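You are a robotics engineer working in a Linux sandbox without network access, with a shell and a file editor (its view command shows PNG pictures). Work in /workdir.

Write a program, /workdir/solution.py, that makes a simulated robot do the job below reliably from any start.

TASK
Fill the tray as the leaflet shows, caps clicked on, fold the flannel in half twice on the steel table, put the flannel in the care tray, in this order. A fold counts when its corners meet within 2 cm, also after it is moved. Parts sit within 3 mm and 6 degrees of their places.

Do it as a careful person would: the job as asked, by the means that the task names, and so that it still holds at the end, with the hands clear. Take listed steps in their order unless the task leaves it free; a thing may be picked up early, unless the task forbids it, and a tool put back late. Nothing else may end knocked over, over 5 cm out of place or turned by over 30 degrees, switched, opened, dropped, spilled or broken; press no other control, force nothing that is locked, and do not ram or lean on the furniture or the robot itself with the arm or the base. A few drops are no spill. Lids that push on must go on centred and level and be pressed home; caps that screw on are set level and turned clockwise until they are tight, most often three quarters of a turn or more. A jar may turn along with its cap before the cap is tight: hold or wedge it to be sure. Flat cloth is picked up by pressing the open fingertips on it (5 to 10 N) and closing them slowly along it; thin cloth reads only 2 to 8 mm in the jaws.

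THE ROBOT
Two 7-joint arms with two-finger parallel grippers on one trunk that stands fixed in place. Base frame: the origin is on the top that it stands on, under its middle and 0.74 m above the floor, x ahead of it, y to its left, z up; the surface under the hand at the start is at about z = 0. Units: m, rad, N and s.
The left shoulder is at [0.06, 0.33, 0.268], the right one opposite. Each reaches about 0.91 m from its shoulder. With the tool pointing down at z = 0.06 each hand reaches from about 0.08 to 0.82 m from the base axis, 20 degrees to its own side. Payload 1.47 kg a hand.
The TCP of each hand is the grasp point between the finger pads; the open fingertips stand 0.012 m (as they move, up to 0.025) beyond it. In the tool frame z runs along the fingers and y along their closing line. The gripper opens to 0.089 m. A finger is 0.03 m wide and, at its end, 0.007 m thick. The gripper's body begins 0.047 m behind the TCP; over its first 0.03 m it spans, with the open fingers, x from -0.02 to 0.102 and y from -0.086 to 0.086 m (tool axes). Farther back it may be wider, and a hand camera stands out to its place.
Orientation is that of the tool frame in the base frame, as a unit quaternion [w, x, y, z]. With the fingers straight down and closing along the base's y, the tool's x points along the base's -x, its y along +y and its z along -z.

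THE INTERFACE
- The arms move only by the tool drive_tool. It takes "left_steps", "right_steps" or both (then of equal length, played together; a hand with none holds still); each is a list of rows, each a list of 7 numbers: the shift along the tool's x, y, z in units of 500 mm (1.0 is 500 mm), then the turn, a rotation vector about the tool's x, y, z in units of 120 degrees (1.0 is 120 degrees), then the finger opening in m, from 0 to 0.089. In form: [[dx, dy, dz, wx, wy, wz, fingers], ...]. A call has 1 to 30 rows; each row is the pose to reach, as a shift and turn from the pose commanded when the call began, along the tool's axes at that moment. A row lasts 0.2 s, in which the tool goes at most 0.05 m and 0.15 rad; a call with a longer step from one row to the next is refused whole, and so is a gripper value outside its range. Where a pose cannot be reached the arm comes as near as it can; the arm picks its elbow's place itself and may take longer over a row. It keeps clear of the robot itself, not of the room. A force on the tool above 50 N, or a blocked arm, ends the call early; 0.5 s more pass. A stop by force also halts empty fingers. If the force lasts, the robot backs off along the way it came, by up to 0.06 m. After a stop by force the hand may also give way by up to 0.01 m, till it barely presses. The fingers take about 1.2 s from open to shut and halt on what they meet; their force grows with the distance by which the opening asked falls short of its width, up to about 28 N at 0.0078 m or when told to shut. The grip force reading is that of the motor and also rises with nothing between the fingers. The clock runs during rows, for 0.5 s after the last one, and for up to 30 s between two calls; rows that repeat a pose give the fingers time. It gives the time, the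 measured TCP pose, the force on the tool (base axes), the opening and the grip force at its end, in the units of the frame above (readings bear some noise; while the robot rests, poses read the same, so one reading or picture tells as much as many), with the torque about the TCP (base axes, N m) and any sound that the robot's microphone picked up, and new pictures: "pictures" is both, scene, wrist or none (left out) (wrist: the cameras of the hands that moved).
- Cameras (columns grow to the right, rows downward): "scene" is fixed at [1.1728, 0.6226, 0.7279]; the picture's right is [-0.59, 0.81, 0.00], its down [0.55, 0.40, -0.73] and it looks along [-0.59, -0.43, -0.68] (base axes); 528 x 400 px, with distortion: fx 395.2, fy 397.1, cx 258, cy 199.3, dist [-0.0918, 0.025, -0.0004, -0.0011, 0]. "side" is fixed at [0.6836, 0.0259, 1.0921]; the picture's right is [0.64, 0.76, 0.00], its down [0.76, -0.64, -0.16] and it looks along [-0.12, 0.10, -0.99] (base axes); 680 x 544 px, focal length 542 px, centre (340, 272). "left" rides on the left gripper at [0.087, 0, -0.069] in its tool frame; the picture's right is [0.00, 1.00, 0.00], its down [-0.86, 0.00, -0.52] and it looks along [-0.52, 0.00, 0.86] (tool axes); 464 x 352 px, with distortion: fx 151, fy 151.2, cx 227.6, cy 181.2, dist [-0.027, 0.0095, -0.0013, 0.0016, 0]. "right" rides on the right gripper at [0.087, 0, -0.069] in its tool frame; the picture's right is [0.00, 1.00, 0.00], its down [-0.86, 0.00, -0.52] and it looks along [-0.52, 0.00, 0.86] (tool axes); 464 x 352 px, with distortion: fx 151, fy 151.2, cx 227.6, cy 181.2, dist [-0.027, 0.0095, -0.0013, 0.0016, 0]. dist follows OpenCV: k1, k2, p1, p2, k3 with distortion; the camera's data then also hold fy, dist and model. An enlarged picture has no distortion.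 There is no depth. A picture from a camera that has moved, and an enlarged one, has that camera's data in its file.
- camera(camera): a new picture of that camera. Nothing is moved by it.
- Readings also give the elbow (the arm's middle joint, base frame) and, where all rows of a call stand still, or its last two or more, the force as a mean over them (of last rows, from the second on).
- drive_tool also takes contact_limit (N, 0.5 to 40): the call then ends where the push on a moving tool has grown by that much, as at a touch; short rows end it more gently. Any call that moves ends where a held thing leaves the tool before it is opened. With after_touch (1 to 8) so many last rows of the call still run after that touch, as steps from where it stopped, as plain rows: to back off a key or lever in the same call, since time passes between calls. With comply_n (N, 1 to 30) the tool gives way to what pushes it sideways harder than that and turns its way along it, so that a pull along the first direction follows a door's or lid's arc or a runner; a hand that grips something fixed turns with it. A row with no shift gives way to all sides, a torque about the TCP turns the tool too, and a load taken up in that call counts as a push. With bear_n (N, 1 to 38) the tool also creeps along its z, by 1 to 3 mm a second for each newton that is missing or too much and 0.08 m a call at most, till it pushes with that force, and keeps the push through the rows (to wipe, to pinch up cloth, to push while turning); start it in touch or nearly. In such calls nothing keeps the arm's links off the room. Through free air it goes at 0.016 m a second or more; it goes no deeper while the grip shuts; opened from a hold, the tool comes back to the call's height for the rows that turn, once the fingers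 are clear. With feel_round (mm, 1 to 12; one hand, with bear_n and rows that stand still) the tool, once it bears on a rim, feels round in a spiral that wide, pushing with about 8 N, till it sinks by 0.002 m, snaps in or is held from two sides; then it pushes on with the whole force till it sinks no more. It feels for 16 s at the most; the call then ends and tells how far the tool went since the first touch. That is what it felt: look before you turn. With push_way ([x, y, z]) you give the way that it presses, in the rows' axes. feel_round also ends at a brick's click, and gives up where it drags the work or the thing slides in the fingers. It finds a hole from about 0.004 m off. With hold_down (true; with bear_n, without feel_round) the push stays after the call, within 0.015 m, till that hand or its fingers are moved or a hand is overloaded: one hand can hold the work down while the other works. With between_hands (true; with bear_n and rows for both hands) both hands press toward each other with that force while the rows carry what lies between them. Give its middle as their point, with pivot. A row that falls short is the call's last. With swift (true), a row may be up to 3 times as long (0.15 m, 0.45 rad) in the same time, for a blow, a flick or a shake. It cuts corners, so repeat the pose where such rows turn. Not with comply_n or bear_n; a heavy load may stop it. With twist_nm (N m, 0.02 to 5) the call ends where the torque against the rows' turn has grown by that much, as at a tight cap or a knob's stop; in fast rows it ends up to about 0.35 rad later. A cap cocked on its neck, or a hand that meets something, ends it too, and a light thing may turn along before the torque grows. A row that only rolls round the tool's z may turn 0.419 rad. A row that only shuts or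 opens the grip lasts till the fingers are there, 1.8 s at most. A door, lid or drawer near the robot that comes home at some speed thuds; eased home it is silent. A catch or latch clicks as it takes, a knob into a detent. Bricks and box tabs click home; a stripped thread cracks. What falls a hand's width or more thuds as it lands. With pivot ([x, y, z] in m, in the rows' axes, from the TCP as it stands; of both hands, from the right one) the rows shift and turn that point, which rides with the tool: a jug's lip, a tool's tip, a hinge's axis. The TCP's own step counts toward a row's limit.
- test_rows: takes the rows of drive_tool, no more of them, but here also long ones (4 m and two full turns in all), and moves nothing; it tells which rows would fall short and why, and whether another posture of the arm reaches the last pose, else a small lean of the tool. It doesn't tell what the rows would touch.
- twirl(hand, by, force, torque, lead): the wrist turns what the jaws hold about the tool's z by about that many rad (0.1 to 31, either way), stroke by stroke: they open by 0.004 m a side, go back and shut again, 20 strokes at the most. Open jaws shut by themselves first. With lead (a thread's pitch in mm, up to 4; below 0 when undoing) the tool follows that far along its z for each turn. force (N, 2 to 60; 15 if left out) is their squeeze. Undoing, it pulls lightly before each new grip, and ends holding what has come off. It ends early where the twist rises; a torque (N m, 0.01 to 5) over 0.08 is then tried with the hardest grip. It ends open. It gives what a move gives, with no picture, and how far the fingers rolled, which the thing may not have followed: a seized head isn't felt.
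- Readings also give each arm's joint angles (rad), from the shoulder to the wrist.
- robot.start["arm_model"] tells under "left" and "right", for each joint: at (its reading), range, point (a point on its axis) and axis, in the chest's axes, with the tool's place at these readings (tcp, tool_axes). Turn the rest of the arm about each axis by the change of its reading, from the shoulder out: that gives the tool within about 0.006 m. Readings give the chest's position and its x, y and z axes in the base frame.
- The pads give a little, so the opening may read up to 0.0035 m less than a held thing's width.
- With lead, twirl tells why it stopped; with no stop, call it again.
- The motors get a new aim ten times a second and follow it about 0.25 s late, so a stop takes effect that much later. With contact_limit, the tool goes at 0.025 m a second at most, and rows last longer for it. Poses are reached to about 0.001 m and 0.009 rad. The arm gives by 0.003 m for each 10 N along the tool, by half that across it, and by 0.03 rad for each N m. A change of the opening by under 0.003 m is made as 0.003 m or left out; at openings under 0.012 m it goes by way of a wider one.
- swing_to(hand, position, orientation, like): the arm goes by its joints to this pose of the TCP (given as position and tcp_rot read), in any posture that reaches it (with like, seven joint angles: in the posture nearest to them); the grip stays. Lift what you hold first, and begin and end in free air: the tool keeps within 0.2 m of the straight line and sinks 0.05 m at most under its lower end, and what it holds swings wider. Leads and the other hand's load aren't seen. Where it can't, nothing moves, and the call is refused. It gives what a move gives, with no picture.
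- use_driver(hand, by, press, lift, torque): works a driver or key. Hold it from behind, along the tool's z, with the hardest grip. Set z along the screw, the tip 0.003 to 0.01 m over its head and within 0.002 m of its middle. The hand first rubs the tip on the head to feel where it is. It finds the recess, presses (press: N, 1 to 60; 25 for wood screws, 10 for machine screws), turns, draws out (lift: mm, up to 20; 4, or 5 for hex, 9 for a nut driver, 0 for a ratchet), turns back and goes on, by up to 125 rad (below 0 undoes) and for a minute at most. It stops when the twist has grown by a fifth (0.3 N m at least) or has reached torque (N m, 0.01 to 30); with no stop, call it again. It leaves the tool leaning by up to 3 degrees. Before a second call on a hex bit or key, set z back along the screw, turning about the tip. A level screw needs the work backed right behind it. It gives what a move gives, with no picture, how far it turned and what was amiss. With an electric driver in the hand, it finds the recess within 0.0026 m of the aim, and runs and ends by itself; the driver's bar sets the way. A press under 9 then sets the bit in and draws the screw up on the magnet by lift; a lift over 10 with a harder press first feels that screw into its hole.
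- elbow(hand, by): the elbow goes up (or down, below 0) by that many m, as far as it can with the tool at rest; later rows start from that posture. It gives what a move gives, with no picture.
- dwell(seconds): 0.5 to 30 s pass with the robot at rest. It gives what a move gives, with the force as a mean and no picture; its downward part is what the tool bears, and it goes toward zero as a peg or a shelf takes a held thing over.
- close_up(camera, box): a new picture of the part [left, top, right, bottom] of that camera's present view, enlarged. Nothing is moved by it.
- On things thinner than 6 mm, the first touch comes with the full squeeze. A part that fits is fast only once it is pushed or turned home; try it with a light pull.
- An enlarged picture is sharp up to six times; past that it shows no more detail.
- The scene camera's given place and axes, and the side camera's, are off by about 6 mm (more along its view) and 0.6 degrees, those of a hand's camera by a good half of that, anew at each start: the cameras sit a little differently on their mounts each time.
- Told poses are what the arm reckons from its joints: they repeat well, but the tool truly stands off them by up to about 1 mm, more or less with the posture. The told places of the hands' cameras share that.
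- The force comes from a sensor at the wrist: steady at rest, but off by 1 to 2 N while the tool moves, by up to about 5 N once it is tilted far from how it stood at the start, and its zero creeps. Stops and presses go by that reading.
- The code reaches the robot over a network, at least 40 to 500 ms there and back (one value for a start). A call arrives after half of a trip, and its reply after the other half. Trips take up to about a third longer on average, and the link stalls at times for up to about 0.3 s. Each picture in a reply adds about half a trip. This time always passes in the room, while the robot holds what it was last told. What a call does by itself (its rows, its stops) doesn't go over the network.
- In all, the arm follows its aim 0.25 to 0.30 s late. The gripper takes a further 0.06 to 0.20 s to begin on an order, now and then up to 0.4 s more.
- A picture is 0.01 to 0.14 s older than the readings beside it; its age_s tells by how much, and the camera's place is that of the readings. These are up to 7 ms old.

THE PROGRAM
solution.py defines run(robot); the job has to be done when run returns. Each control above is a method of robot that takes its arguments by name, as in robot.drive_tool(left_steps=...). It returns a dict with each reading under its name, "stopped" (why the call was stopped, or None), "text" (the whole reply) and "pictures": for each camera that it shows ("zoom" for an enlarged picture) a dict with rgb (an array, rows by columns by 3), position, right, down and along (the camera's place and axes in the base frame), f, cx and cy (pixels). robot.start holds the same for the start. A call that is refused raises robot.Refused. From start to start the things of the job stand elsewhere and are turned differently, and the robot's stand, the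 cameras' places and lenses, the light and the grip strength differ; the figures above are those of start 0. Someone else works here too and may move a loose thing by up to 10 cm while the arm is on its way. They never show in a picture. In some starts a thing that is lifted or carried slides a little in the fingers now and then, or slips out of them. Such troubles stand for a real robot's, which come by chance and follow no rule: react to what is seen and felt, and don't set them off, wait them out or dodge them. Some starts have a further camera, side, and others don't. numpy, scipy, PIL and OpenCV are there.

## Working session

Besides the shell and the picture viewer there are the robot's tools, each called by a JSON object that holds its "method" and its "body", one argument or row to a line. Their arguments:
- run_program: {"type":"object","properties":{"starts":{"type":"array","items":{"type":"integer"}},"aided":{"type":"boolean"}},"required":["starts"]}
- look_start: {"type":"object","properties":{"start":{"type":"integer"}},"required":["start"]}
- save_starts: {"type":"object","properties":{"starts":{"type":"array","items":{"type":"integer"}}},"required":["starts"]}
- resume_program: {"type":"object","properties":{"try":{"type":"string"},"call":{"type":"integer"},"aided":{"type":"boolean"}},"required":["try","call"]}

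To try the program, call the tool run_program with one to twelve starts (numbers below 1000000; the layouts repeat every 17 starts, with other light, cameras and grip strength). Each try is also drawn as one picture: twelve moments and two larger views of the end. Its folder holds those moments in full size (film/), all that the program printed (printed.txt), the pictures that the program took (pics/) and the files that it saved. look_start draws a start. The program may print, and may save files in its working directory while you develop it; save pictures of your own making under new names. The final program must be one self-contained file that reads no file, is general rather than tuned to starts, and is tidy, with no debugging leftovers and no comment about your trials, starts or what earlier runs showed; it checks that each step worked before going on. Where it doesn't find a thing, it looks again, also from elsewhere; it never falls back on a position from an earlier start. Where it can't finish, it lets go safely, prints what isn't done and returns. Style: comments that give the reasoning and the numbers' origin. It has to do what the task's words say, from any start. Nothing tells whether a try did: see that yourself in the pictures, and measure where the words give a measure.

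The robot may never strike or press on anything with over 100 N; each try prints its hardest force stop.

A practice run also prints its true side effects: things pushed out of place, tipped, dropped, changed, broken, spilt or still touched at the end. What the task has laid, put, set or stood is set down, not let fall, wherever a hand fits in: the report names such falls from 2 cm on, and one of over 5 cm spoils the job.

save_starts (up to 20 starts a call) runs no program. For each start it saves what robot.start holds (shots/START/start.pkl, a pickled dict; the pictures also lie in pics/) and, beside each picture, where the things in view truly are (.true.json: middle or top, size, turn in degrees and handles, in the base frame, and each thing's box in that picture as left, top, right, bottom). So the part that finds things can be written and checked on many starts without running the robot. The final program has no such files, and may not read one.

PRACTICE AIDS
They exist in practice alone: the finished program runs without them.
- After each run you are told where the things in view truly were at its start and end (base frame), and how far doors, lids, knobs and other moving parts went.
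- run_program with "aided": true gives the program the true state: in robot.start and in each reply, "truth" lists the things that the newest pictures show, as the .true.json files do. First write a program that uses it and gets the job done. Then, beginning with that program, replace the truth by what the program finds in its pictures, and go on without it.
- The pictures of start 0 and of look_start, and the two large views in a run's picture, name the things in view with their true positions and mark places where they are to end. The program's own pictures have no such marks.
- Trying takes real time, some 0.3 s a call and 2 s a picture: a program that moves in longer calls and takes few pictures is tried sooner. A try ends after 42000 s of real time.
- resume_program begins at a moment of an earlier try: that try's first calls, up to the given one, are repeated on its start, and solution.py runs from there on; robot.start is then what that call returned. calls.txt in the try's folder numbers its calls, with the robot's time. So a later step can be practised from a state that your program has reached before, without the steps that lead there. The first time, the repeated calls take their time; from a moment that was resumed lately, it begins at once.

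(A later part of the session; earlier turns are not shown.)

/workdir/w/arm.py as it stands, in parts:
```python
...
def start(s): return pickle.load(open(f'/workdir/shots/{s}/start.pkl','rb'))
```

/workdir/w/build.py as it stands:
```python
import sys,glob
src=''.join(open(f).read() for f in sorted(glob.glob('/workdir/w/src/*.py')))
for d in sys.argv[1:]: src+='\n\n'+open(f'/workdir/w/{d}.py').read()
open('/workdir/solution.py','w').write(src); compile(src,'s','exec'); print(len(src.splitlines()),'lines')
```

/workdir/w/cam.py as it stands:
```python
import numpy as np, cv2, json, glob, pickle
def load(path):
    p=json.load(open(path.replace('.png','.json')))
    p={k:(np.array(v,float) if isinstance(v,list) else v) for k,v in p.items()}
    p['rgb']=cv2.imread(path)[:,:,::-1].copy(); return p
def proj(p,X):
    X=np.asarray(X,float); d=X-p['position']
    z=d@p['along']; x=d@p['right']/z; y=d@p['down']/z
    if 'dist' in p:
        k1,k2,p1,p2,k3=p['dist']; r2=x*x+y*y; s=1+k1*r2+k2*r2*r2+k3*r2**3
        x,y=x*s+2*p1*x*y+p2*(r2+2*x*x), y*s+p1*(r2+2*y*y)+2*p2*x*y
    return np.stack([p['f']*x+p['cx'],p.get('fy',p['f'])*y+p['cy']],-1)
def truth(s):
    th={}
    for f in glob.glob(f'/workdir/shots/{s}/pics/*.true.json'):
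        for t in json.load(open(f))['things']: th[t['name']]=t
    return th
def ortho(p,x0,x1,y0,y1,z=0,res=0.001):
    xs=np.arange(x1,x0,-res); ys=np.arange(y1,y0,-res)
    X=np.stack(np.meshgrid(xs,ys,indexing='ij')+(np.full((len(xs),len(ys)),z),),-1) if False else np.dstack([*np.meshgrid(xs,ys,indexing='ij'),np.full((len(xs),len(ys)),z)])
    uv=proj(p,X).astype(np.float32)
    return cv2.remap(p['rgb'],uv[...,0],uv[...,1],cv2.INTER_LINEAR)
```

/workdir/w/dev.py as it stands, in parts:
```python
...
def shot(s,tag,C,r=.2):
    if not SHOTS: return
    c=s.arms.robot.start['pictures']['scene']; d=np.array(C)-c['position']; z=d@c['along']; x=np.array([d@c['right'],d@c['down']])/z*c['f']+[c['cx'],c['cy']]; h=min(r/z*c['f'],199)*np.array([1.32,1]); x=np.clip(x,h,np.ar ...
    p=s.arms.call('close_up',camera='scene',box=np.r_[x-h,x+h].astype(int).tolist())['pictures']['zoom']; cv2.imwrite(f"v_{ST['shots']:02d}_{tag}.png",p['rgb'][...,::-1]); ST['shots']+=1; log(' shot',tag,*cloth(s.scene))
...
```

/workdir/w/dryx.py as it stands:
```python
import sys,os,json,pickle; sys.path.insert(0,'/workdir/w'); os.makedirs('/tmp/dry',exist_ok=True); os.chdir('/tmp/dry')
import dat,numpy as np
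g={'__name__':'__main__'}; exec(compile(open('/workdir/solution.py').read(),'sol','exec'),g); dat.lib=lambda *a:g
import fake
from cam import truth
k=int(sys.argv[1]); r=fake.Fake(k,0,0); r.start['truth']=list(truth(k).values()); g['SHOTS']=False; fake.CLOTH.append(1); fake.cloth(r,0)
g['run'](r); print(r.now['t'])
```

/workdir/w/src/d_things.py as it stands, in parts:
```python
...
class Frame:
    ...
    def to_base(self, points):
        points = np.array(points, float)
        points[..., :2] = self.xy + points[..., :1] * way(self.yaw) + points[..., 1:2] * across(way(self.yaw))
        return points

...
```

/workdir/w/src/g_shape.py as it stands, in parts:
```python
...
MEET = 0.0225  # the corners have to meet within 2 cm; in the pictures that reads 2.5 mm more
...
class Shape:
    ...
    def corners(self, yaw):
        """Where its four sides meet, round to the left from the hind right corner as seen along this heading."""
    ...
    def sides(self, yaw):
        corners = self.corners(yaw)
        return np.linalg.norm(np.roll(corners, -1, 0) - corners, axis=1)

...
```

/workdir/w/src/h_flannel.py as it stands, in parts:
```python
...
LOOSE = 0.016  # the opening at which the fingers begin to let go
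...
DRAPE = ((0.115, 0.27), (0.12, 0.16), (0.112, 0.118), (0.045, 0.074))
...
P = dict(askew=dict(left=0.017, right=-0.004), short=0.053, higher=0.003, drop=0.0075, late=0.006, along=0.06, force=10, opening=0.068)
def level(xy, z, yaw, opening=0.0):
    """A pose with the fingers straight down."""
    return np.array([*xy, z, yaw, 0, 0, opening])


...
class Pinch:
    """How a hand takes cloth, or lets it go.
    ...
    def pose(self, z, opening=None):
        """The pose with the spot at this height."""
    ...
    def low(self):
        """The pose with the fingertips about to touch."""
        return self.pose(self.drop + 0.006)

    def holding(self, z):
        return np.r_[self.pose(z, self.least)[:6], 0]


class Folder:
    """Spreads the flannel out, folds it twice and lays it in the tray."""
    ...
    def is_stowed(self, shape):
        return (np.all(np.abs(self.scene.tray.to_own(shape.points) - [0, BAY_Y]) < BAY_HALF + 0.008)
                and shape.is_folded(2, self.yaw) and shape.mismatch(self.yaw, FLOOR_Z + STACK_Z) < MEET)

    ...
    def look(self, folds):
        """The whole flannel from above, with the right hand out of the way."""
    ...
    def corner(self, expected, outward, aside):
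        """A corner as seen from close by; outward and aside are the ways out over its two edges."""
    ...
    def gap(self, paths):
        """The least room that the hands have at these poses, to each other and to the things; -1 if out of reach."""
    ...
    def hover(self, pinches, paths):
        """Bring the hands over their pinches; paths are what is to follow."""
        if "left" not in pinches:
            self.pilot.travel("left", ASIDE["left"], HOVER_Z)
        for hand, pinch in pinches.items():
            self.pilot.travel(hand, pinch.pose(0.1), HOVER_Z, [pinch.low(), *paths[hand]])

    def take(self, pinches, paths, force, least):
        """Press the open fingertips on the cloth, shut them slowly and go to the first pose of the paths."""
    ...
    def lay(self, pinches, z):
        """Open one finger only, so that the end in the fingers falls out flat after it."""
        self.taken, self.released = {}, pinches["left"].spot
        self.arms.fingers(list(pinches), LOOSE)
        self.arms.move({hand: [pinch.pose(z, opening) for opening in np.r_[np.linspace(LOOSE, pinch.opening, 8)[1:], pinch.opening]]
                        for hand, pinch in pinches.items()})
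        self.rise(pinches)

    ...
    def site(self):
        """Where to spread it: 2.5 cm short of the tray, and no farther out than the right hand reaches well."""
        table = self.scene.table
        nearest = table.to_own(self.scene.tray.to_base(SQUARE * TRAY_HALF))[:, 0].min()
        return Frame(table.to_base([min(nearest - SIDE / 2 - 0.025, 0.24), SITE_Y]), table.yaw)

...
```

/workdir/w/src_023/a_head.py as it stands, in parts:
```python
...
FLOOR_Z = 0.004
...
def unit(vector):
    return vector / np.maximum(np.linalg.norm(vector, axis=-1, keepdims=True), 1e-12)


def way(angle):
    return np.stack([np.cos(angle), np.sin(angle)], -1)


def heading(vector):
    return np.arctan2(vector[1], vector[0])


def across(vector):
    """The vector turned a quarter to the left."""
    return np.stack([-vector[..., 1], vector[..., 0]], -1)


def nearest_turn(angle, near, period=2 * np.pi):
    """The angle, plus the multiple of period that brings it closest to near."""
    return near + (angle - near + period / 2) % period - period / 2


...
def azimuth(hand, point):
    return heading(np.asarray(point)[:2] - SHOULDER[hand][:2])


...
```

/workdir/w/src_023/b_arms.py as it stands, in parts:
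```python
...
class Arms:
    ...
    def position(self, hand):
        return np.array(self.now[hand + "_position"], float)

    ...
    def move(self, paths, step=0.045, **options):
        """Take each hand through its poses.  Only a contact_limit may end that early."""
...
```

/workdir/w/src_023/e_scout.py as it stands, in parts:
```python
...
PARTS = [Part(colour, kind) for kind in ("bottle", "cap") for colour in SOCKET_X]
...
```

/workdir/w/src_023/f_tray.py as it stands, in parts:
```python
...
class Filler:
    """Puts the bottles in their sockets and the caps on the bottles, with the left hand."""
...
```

```bash
cd /workdir; cat w/src/d_things.py w/src/d_tscene.py; grep -n -i "setback\|stopped\|slip" runs/023_start866/log.txt | head -20; ls runs/023_start866 | head -80 | tr '\n' ' '
```

```text
# ---------------------------------------------------------------- the things on the table


@dataclass(frozen=True, eq=False)
class Part:
    """A bottle or a cap.  base is the middle of the end that is meant to be down."""
    colour: str
    kind: str
    base: np.ndarray = field(default_factory=lambda: np.zeros(3))
    axis: np.ndarray = field(default_factory=lambda: UP)

    def __str__(self):
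        return f"{self.colour} {self.kind}"

    @property
    def radius(self):
        return SIZES[self.colour][0 if self.kind == "bottle" else 4]

    @property
    def height(self):
        return SIZES[self.colour][1 if self.kind == "bottle" else 5]

    @property
    def top(self):
        return self.base + self.height * self.axis

    @property
    def middle(self):
        return self.base + self.height / 2 * self.axis

    @property
    def upright(self):
        return self.axis[2] > np.cos(rad(20))

    @property
    def steady(self):
        """Only what is squat stays upside down."""
        return self.axis[2] > -0.7 or self.rims[-1, 0] > self.height / 4

    @cached_property
    def rims(self):
        """Radius and height of each circle that shows as an edge, from the base up."""
        r, high, (neck, shoulder) = self.radius, self.height, SIZES[self.colour][2:4]
        if self.kind == "cap":
            return np.array([(neck + 0.0006, 0), (r, 0.0014), (r - 0.0002, high - 0.0002)])
        band = [] if self.colour == "white" else [(r, shoulder - 0.0266), (r, shoulder - 0.0066)]
        return np.array([(r, 0.001), *band, (r, shoulder - 0.0008), (neck, shoulder - 0.0003),
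                         (neck, high - 0.0014), (neck - 0.0012, high - 0.0002)])

    def own(self, points):
        """How far the points lie out from its axis, and up along it."""
        along = (points - self.base) @ self.axis
        return np.linalg.norm(points - self.base - along[..., None] * self.axis, axis=-1), along

    def holds(self, points):
        out, along = self.own(points)
        return out < np.interp(along + 0.0002, self.rims[:, 1], self.rims[:, 0], 0, 0) - 0.0003

    def distance(self, points):
        out, along = self.own(points)
        return np.maximum(out - self.radius, np.abs(along - self.height / 2) - self.height / 2)

    def overlaps(self, other):
        core = np.linspace(self.base, self.top, 7)[1:-1]
        return other.distance(core).min() < 0.004

    def sight(self, view, screens=()):
        """Its rims and side lines that show in a view, past itself and the screens."""
        lines = [circle(self.base + z * self.axis, r, self.axis) for r, z in self.rims]
        toward = np.cross(self.axis, np.cross(view.eye - self.base, self.axis))
        for (r, low), (upper, high) in zip(self.rims, self.rims[1:]):
            grazing = r / max(np.linalg.norm(toward), 1e-6)
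            if abs(r - upper) < 0.0005 and grazing < 1:
                for side in (-1, 1):
                    spoke = grazing * unit(toward) + side * np.sqrt(1 - grazing ** 2) * np.cross(self.axis, unit(toward))
                    lines.append(line(*(self.base + r * spoke + z * self.axis for z in (low, high))))
        return sight(view, joined(lines), [self, *screens])

    def moved(self, shift, turn=np.zeros(3)):
        axis = Rotation.from_rotvec(turn).apply(self.axis)
        return replace(self, base=self.middle + shift - self.height / 2 * axis, axis=axis)

    def flipped(self):
        return replace(self, base=self.top, axis=-self.axis)

    def fitted(self, views, reach, screens=(), shifts=FLAT, turns=(), finest=0.0):
        """The match of every outline point, and itself as laid on the edges in these views."""
        shift, turn, match = fit([self.sight(view, screens) for view in views], reach, shifts, turns,
                                 self.middle, max(self.height / 2, 0.02), finest)
        return match, self.moved(shift, turn)

    def slid(self, view, reach, screens, axes):
        """The mean match, and itself as it is seen to have slid and tipped between pads with these axes."""
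        options = []
        for tilt in span(rad(24), rad(4)):
            _, guess = self.moved(0, tilt * axes[:, 1]).fitted([view], reach, screens, axes.T[::2])
            match, guess = guess.fitted([view], 0.001, screens, axes.T)
            # One view tells tilt and depth poorly, so a big change has to match clearly better.
            trust = 1 - 0.3 * abs(tilt) - np.linalg.norm(guess.middle - self.middle) / 0.1
            options.append((trust * match.mean(), match.mean(), guess))
        return best(options)[1:]

    def tint(self, views, screens=()):
        """How much of what should show in its colour does."""
        r, (neck, shoulder) = self.radius, SIZES[self.colour][2:4]
        bands = ([(r, 0.008), (r, 0.02), ((r + neck) / 2, shoulder)] if self.kind == "bottle"
                 else [(r, self.height / 2), (0.6 * r, self.height)])
        skin = joined([circle(self.base + z * self.axis, radius, self.axis) for radius, z in bands])
        shown = [sight(view, skin, [self, *screens])[1][0] for view in views]
        values = [view.sample(view.colours[self.colour], points) for view, points in zip(views, shown) if len(points)]
        return np.concatenate(values).mean() if values else 0.0


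@dataclass
class Frame:
    """A place on the table with a heading."""
    xy: np.ndarray
    yaw: float

    def to_base(self, points):
        points = np.array(points, float)
        points[..., :2] = self.xy + points[..., :1] * way(self.yaw) + points[..., 1:2] * across(way(self.yaw))
        return points

    def to_own(self, points):
        points = np.array(points, float)
        points[..., :2] = (points[..., :2] - self.xy) @ np.array([way(self.yaw), across(way(self.yaw))]).T
        return points

    def fitted(self, sights, reach, lever, finest=0.0):
        """The mean match, and itself as shifted and turned till the outlines lie on the edges."""
        shift, turn, match = fit(sights, reach, FLAT, [UP], at_height(self.xy, 0), lever, finest)
        return match.mean(), replace(self, xy=self.xy + shift[:2], yaw=self.yaw + turn[2])


class Tray(Frame):
    def socket(self, colour, z=DECK_Z):
        return self.to_base([SOCKET_X[colour], ROW_Y, z])

    def ring(self, colour):
        return joined([circle(self.socket(colour), SIZES[colour][0] + edge) for edge in RING_EDGES])

    def outline(self):
        rims = [polygon(self.to_base(at_height(corners, DECK_Z)), 0.008)
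                for corners in (SQUARE * TRAY_HALF, SQUARE * BAY_HALF + [0, BAY_Y])]
        return joined(rims + [tuple(array[::3] for array in self.ring(colour)) for colour in SOCKET_X])

    def distance(self, points):
        """The gap to its walls, or four times the gap to what is level, which may come closer."""
        own = self.to_own(points)
        outside = np.maximum(np.max(np.abs(own[..., :2]) - TRAY_HALF, -1), 4 * (own[..., 2] - DECK_Z))
        in_bay = np.minimum(np.min(BAY_HALF - np.abs(own[..., :2] - [0, BAY_Y]), -1), 4 * (own[..., 2] - FLOOR_Z))
        return np.maximum(outside, in_bay)

    def holds(self, points):
        return self.distance(points) < -0.0003


class Leaflet(Frame):
    """An A3 board that leans back on a prop; its frame is at the middle of its foot."""
    HALF, LENGTH = 0.21, 0.297
    SLOPE = unit(np.array([0, 0.134, 0.265]))

    def face(self, x, up):
        return self.to_base(np.multiply.outer(x, [1, 0, 0]) + np.multiply.outer(up, self.SLOPE))

    def outline(self, step):
        return polygon(self.face(SQUARE[:, 0] * self.HALF, (SQUARE[:, 1] > 0) * self.LENGTH), step)

    def distance(self, points):
        own = self.to_own(points)
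        nearest = self.face(np.clip(own[..., 0], -self.HALF, self.HALF), np.clip(own @ self.SLOPE, 0, self.LENGTH))
        return np.linalg.norm(points - nearest, axis=-1)


def hand_points(opening):
    """Points on the underside of the gripper and its camera, in the tool frame."""
    tip, inner = tip_length(opening), opening / 2
    # A finger is 0.007 thick at its end and thickens in two steps toward its knuckle.
    finger = np.concatenate([grid(span(0.016, 0.008), np.linspace(inner, inner + thick, 3), [z])
                             for z, thick in ((tip, 0.008), (tip - 0.012, 0.016), (tip - 0.04, 0.03))])
    return np.concatenate([finger, finger * [1, -1, 1],
                           grid(span(0.02, 0.02), span(0.086, 0.0143), [-0.047]),
                           grid(np.linspace(0.06, 0.105, 4), span(0.025, 0.0125), [-0.047]),
                           grid(np.linspace(-0.045, 0.06, 6), span(0.075, 0.025), [-0.077, -0.15]),
                           grid(span(0.045, 0.045), span(0.045, 0.045), [-0.11, -0.19, -0.23, -0.27])])


def reachable(hand, position, axes, bend=0.35):
    """Whether the arm has this pose with its elbow well bent, and its wrist by this much at least."""
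    # The wrist bends 0.247 behind the TCP and 0.076 aside; the links to it are 0.298 and 0.351 long.
    wrist = position - 0.247 * axes[:, 2] - SHOULDER[hand]
    wrist -= 0.076 * unit(wrist - (wrist @ axes[:, 2]) * axes[:, 2])
    length = np.linalg.norm(wrist)
    if not 0.135 < length < 0.625:
        return False
    # The forearm's axis lies 0.22 rad steeper than its link.
    slope = np.arcsin(wrist[2] / length) - np.arccos((length ** 2 + 0.351 ** 2 - 0.298 ** 2) / (0.702 * length)) - 0.22
    forearm = np.append(np.cos(slope) * unit(wrist[:2]), np.sin(slope))
    return forearm @ axes[:, 2] < np.cos(bend)


# ---------------------------------------------------------------- finding the things

CELL = 0.004
AREA = np.stack(np.meshgrid(np.arange(-0.1, 1.1, CELL), np.arange(-0.45, 0.9, CELL), indexing="ij"), -1)


def overhead(views, image, points):
    """For each point, the mean of an image (a function of the view) over the views that show it."""
    shown = np.array([view.shows(points) for view in views])
    values = np.array([view.sample(image(view), points) for view in views])
    return (values * shown).sum(0) / np.maximum(shown.sum(0), 1)


def contrast(view, image, more, less, limit):
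    """By how much the image is higher at some points than at their partners, counted up to a limit."""
    rise = np.clip(view.sample(image, more) - view.sample(image, less), -limit, limit)
    return np.mean(rise * view.shows(more) * view.shows(less), -1)


class Heap(cKDTree):
    """The cells of the table that the flannel covers."""

    def distance(self, points):
        """The gap to it; it lies up to 0.06 high."""
        return np.maximum(self.query(points[..., :2], distance_upper_bound=0.1)[0] - CELL, points[..., 2] - 0.06)

    def holds(self, points):
        return (self.distance(points) < 0) & (points[..., 2] < 0.033)


class Scene:
    """What is known of the things on the table."""

    def __init__(self):
        self.table = self.tray = self.leaflet = self.heap = None
        self.tray_tone = None  # the tray's colour in this light, which sets it off from the flannel
        self.loose = {}  # by name, the parts that were found and are still to be placed
        self.placed = []  # the parts in the tray

    def seat(self, part):
        """The part as it is to stand in the tray."""
        shoulder = SIZES[part.colour][3] if part.kind == "cap" else 0
        return replace(part, base=self.tray.socket(part.colour, SEAT_Z + shoulder), axis=UP)

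    def others(self, *parts):
        everything = [*self.loose.values(), *map(self.seat, self.placed)]
        return [other for other in everything if str(other) not in map(str, parts)]

    def room(self, points, others, mind_cloth=True):
        """The least gap between these points and the things; level tops may come four times as close."""
        gaps = [4 * points[:, 2], self.tray.distance(points), self.leaflet.distance(points) - 0.02]
        gaps += [other.distance(points) for other in others]
        if mind_cloth:
            gaps.append(self.heap.distance(points))
        return np.min(gaps)

    def ground(self, xy):
        """The height of what a thing would lie on here."""
        low, high = self.tray.distance(np.array([[*xy, 0.0], [*xy, 0.02]]))
        return DECK_Z if high < 0 else FLOOR_Z if low < 0 else 0.0

    def find_table(self, views):
        """The table's free edge, about 45 degrees to the robot's right; the floor is yellower than the steel."""
        options = []
        warmths = [np.log((view.rgb[..., 0] + 3) / (view.rgb[..., 2] + 3)) for view in views]
        for yaw in rad(45) + span(rad(15), rad(0.5)):
            edges = np.outer(span(0.2, 0.002) - 0.4, across(way(yaw)))
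            inner, outer = (Frame(np.zeros(2), yaw).to_base(grid(np.arange(0, 0.9, 0.01), [side], [0]))
                            + at_height(edges, 0)[:, None] for side in (0.006, -0.006))
            scores = sum(contrast(view, warmth, outer, inner, 0.2) for view, warmth in zip(views, warmths))
            options.append((scores.max(), Frame(edges[scores.argmax()], yaw)))
        self.table = best(options)[1]

    def find_leaflet(self, views):
        """The leaflet is brighter than what lies round it, all along its outline."""
        places = grid(np.arange(0.1, 0.7, 0.015), np.arange(0.1, 0.8, 0.015), [0])
        options = []
        for yaw in self.table.yaw + span(rad(45), rad(3)):
            points, tangents = Leaflet(np.zeros(2), yaw).outline(0.04)
            inward = np.cross(np.cross(tangents[0], tangents[-1]), -tangents)
            inner, outer = (points + places[:, None] + depth * inward for depth in (0.011, -0.014))
            scores = sum(contrast(view, np.log(view.hsv[2] + 0.02), inner, outer, 0.4) for view in views)
            options.append((scores.max(), Leaflet(places[scores.argmax(), :2], yaw)))
        board = best(options)[1]
        match, self.leaflet = board.fitted([sight(view, board.outline(0.01)) for view in views], 0.02, 0.2)
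        return match > 0.3

    def find_tray(self, views):
        """The tray is a green square with no green round it; its outline tells which way it faces."""
        green = overhead(views, lambda view: view.colours["green"], at_height(AREA, DECK_Z / 2)).astype(np.float32)
        cells = grid(span(0.22, CELL), span(0.22, CELL))
        options = []
        for yaw in rad(np.arange(0, 90, 3)):
            out = np.abs(Frame(np.zeros(2), yaw).to_own(cells)).max(1).reshape(int(len(cells) ** 0.5), -1)
            scores = cv2.filter2D(green, -1, np.select([out < 0.128, out < 0.155], [1.0, -1.5]))
            options.append((scores.max(), Tray(AREA.reshape(-1, 2)[scores.argmax()], yaw)))
        square = best(options)[1]
        trays = [replace(square, yaw=square.yaw + rad(turn)) for turn in (0, 90, 180, 270)]
        match, tray = best(tray.fitted([sight(view, tray.outline()) for view in views], 0.03, 0.15) for tray in trays)
        if match > 0.22:
            self.tray = tray
        return match > 0.22

    def find_cloth(self, views):
        if self.tray_tone is None:
            floor = self.tray.to_base(grid(span(0.08, 0.01), span(0.08, 0.01), [FLOOR_Z]))
            self.tray_tone = np.median(overhead(views, lambda view: view.tones[1], floor))
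        teal = largest_patch(overhead(views, lambda view: view.cloth(self.tray_tone), at_height(AREA, 0.02)) > 0.4, 5)
        self.heap = Heap(AREA[teal])

    def spots(self, part, views):
        """The likeliest places for a part: blobs of its colour on the table, clear of the leaflet."""
        colour = overhead(views, lambda view: view.colours[part.colour], at_height(AREA, min(part.height / 2, 0.02)))
        blobs = gaussian_filter(colour, 0.008 / CELL) - gaussian_filter(colour, 0.025 / CELL)
        x, y = np.moveaxis(self.leaflet.to_own(AREA), -1, 0)
        # The table is 0.75 deep, and ends 1.05 beyond the mast.
        free = ((np.abs(x) > Leaflet.HALF) | (y < 0)) & (np.abs(self.table.to_own(AREA) - [0.52, 0.36]) < [0.5, 0.36]).all(-1)
        free &= np.abs(np.linalg.norm(AREA - SHOULDER["left"][:2], axis=-1) - 0.52) < 0.34
        peaks = free & (blobs == maximum_filter(blobs, 5)) & (blobs > 0.01)
        return AREA[peaks][np.argsort(-blobs[peaks])[:16 if part.colour == "white" else 5]]

    def guesses(self, part, views, axes):
        """(sureness, part) for each way that it might stand or lie at its likely places."""
        options = []
        for xy in self.spots(part, views):
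            # Only what has fallen can be in the tray without having been placed.
            if len(axes) == 1 and self.ground(xy):
                continue
            for axis in axes:
                middle = at_height(xy, self.ground(xy) + (part.height / 2 if axis[2] else part.radius))
                guess = replace(part, axis=axis, base=middle - part.height / 2 * axis)
                if not guess.steady:
                    continue
                match, guess = guess.fitted(views, 0.018, finest=0.002)
                # A few outline points match by chance, so 40 misses are counted in.
                sureness = match.sum() / (len(match) + 40)
                options.append((sureness * min(1.0, guess.tint(views) / 0.45) if sureness > 0.1 else 0.0, guess))
        return options

    def assign(self, options, least, shunned):
        """Take the surest guesses first, for the parts not yet found, where nothing else is."""
        for sureness, guess in sorted(options, key=lambda option: -option[0]):
            taken = self.others() + [wrong for wrong in shunned if str(wrong) == str(guess)]
            if sureness > least and str(guess) not in map(str, self.others()) and not any(map(guess.overlaps, taken)):
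                self.loose[str(guess)] = guess
18:[129 228]     ['insert'] drive_tool  stopped in row 11 (left hand): the held thing left the tool; the commanded pose is now the measured one 
19:[129 228] PRINT Setback with the blue cap: stopped in row 11 (left hand): the held thing left the tool; the commanded pose is now the measured one
22:[164 281]     ['press'] drive_tool  stopped in row 11 (left hand): the force on the tool changed by as much as was asked; the commanded pose now lies on the row's line, as far along as t snap
39:[251 410] PRINT Setback with the blue cap: it is not to be seen
47:[315 490] PRINT Setback with the blue cap: it is not to be seen
57:[382 575] PRINT Setback with the blue cap: it is not to be seen
65:[446 655] PRINT Setback with the blue cap: it is not to be seen
66:[446 655] PRINT Stopped: the blue cap could not be placed.  Not done: placing the blue cap, folding and stowing the flannel.
68:[447 655]  shot setback [[124, 256, 3], [221, 293, 3], [311, 375, 4], [171, 216, 11]] 0.24 0.08
calls.txt data.pkl film film.png log.txt pics printed.txt solution.py v_00_setback.png 
```

```bash
cd /workdir; cat > w/x7.py <<'E'
CAP=450; MEET=.04
def xkey(robot): f=robot.start['pictures']['scene']['f']+1e3*robot.start['left_position'][0]; return list(XK).index(min(XK,key=lambda s:abs(XK[s]-f)))
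VARS=dict(A=.056,B=.072)
def xmove(f,sh,name):
    a,b,op,drop,force=.046,VARS[name],.062,.012,20; log('MOVE',name)
    c=sh.corners(f.scene.table.yaw); out=unit(c[0]+c[3]-c[1]-c[2]); aside=across(out); z=.014
    drawn=-way(f.scene.table.yaw); M=f.site().to_base([-.06,-.06]); end=M+(.075-a)*drawn+(.075-b)*across(drawn)
    def plan(corner):
        spot=corner-a*out-b*aside; p=Pinch(spot,nearest_turn(heading(aside),azimuth('left',spot)),op,-out,drop)
        l=Pinch(end,nearest_turn(heading(across(drawn)),p.yaw),.064,-drawn,.008,LOOSE)
        path=[level(spot-bk*out,h,p.yaw) for bk,h in ((.025,.075),(.07,.175),(.1,.24))]+[level(end-bk*drawn,min(h-FLOOR_Z,.24),l.yaw) for bk,h in DRAPE]+[l.holding(z)]
        return p,path,l
    p,path,l=plan(c[0]); g=f.gap({'left':[p.low(),*path,l.pose(z)]})
    if g<-.003: log('no room',g); return
    f.hover({'left':p},{'left':path})
    with suppress(Trouble): p,path,l=plan(f.corner(c[0],out,aside))
    f.take({'left':p},{'left':path},force,.004); f.arms.move({'left':path[1:4]},.025); shot(f,'hang',f.arms.position('left')-[0,0,.07],.13); f.arms.move({'left':path[4:]},.025); f.lay({'left':l},z); f.xy=M
def setup(robot):
    i=xkey(robot); P.update([dict(drop=.0075,force=10),dict(drop=.007,force=20)][i//3%2]); log('VAR',i,P)
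    Filler.fill=lambda s:None; Folder.peel=lambda *a:1/0; _stow=Folder.stow; _ps=Folder.plan_stow
    def ps(f,*a):
        f.scene.placed=list(PARTS)
        try: return _ps(f,*a)
        finally: f.scene.placed=[]
    def stow(f,sh):
        for n in ['AB','BA'][i//6%2]:
            if f.arms.now['t']>CAP-100 or sh.sides(f.scene.table.yaw).max()>.18: break
            xmove(f,sh,n); sh=f.look(2)
        log('MOVE','S'); log('stow ->',_stow(f,sh)); sh=f.look(2); log('stowed',f.is_stowed(sh))
        raise RuntimeError('end')
    Folder.stow=stow; Folder.plan_stow=ps
E
python3 w/build.py dev xk x7 && for s in 699 709 712; do (timeout 500 python3 w/dryx.py $s 2>&1 | tail -3; tail -12 /tmp/dry/log.txt | cut -c1-160); done
```

```text
2220 lines
RuntimeError: end

275.60000000000014

[150 275] Traceback (most recent call last):
  File "sol", line 2182, in run
  File "sol", line 2079, in run
  File "/workdir/w/fake.py", line 159, in run
    def run(s): CLOTH.append(1); fs(s)
                                 ~~^^^
  File "sol", line 1674, in fold_and_stow
  File "sol", line 2219, in stow
RuntimeError: end

[150 275] END
RuntimeError: end

272.6000000000002

[144 272] Traceback (most recent call last):
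  File "sol", line 2182, in run
  File "sol", line 2079, in run
  File "/workdir/w/fake.py", line 159, in run
    def run(s): CLOTH.append(1); fs(s)
                                 ~~^^^
  File "sol", line 1674, in fold_and_stow
  File "sol", line 2219, in stow
RuntimeError: end

[144 272] END
RuntimeError: end

279.3000000000002

[151 279] Traceback (most recent call last):
  File "sol", line 2182, in run
  File "sol", line 2079, in run
  File "/workdir/w/fake.py", line 159, in run
    def run(s): CLOTH.append(1); fs(s)
                                 ~~^^^
  File "sol", line 1674, in fold_and_stow
  File "sol", line 2219, in stow
RuntimeError: end

[151 279] END
```

```bash
cd /workdir; grep -n "MOVE\|no room\|stow ->\|stowed" /tmp/dry/log.txt | cut -c1-150
```

```text
27:[100 181] MOVE A
33:[117 211] MOVE B
39:[134 242] MOVE S
45:[148 275] stow -> True
47:[151 279] stowed True
```

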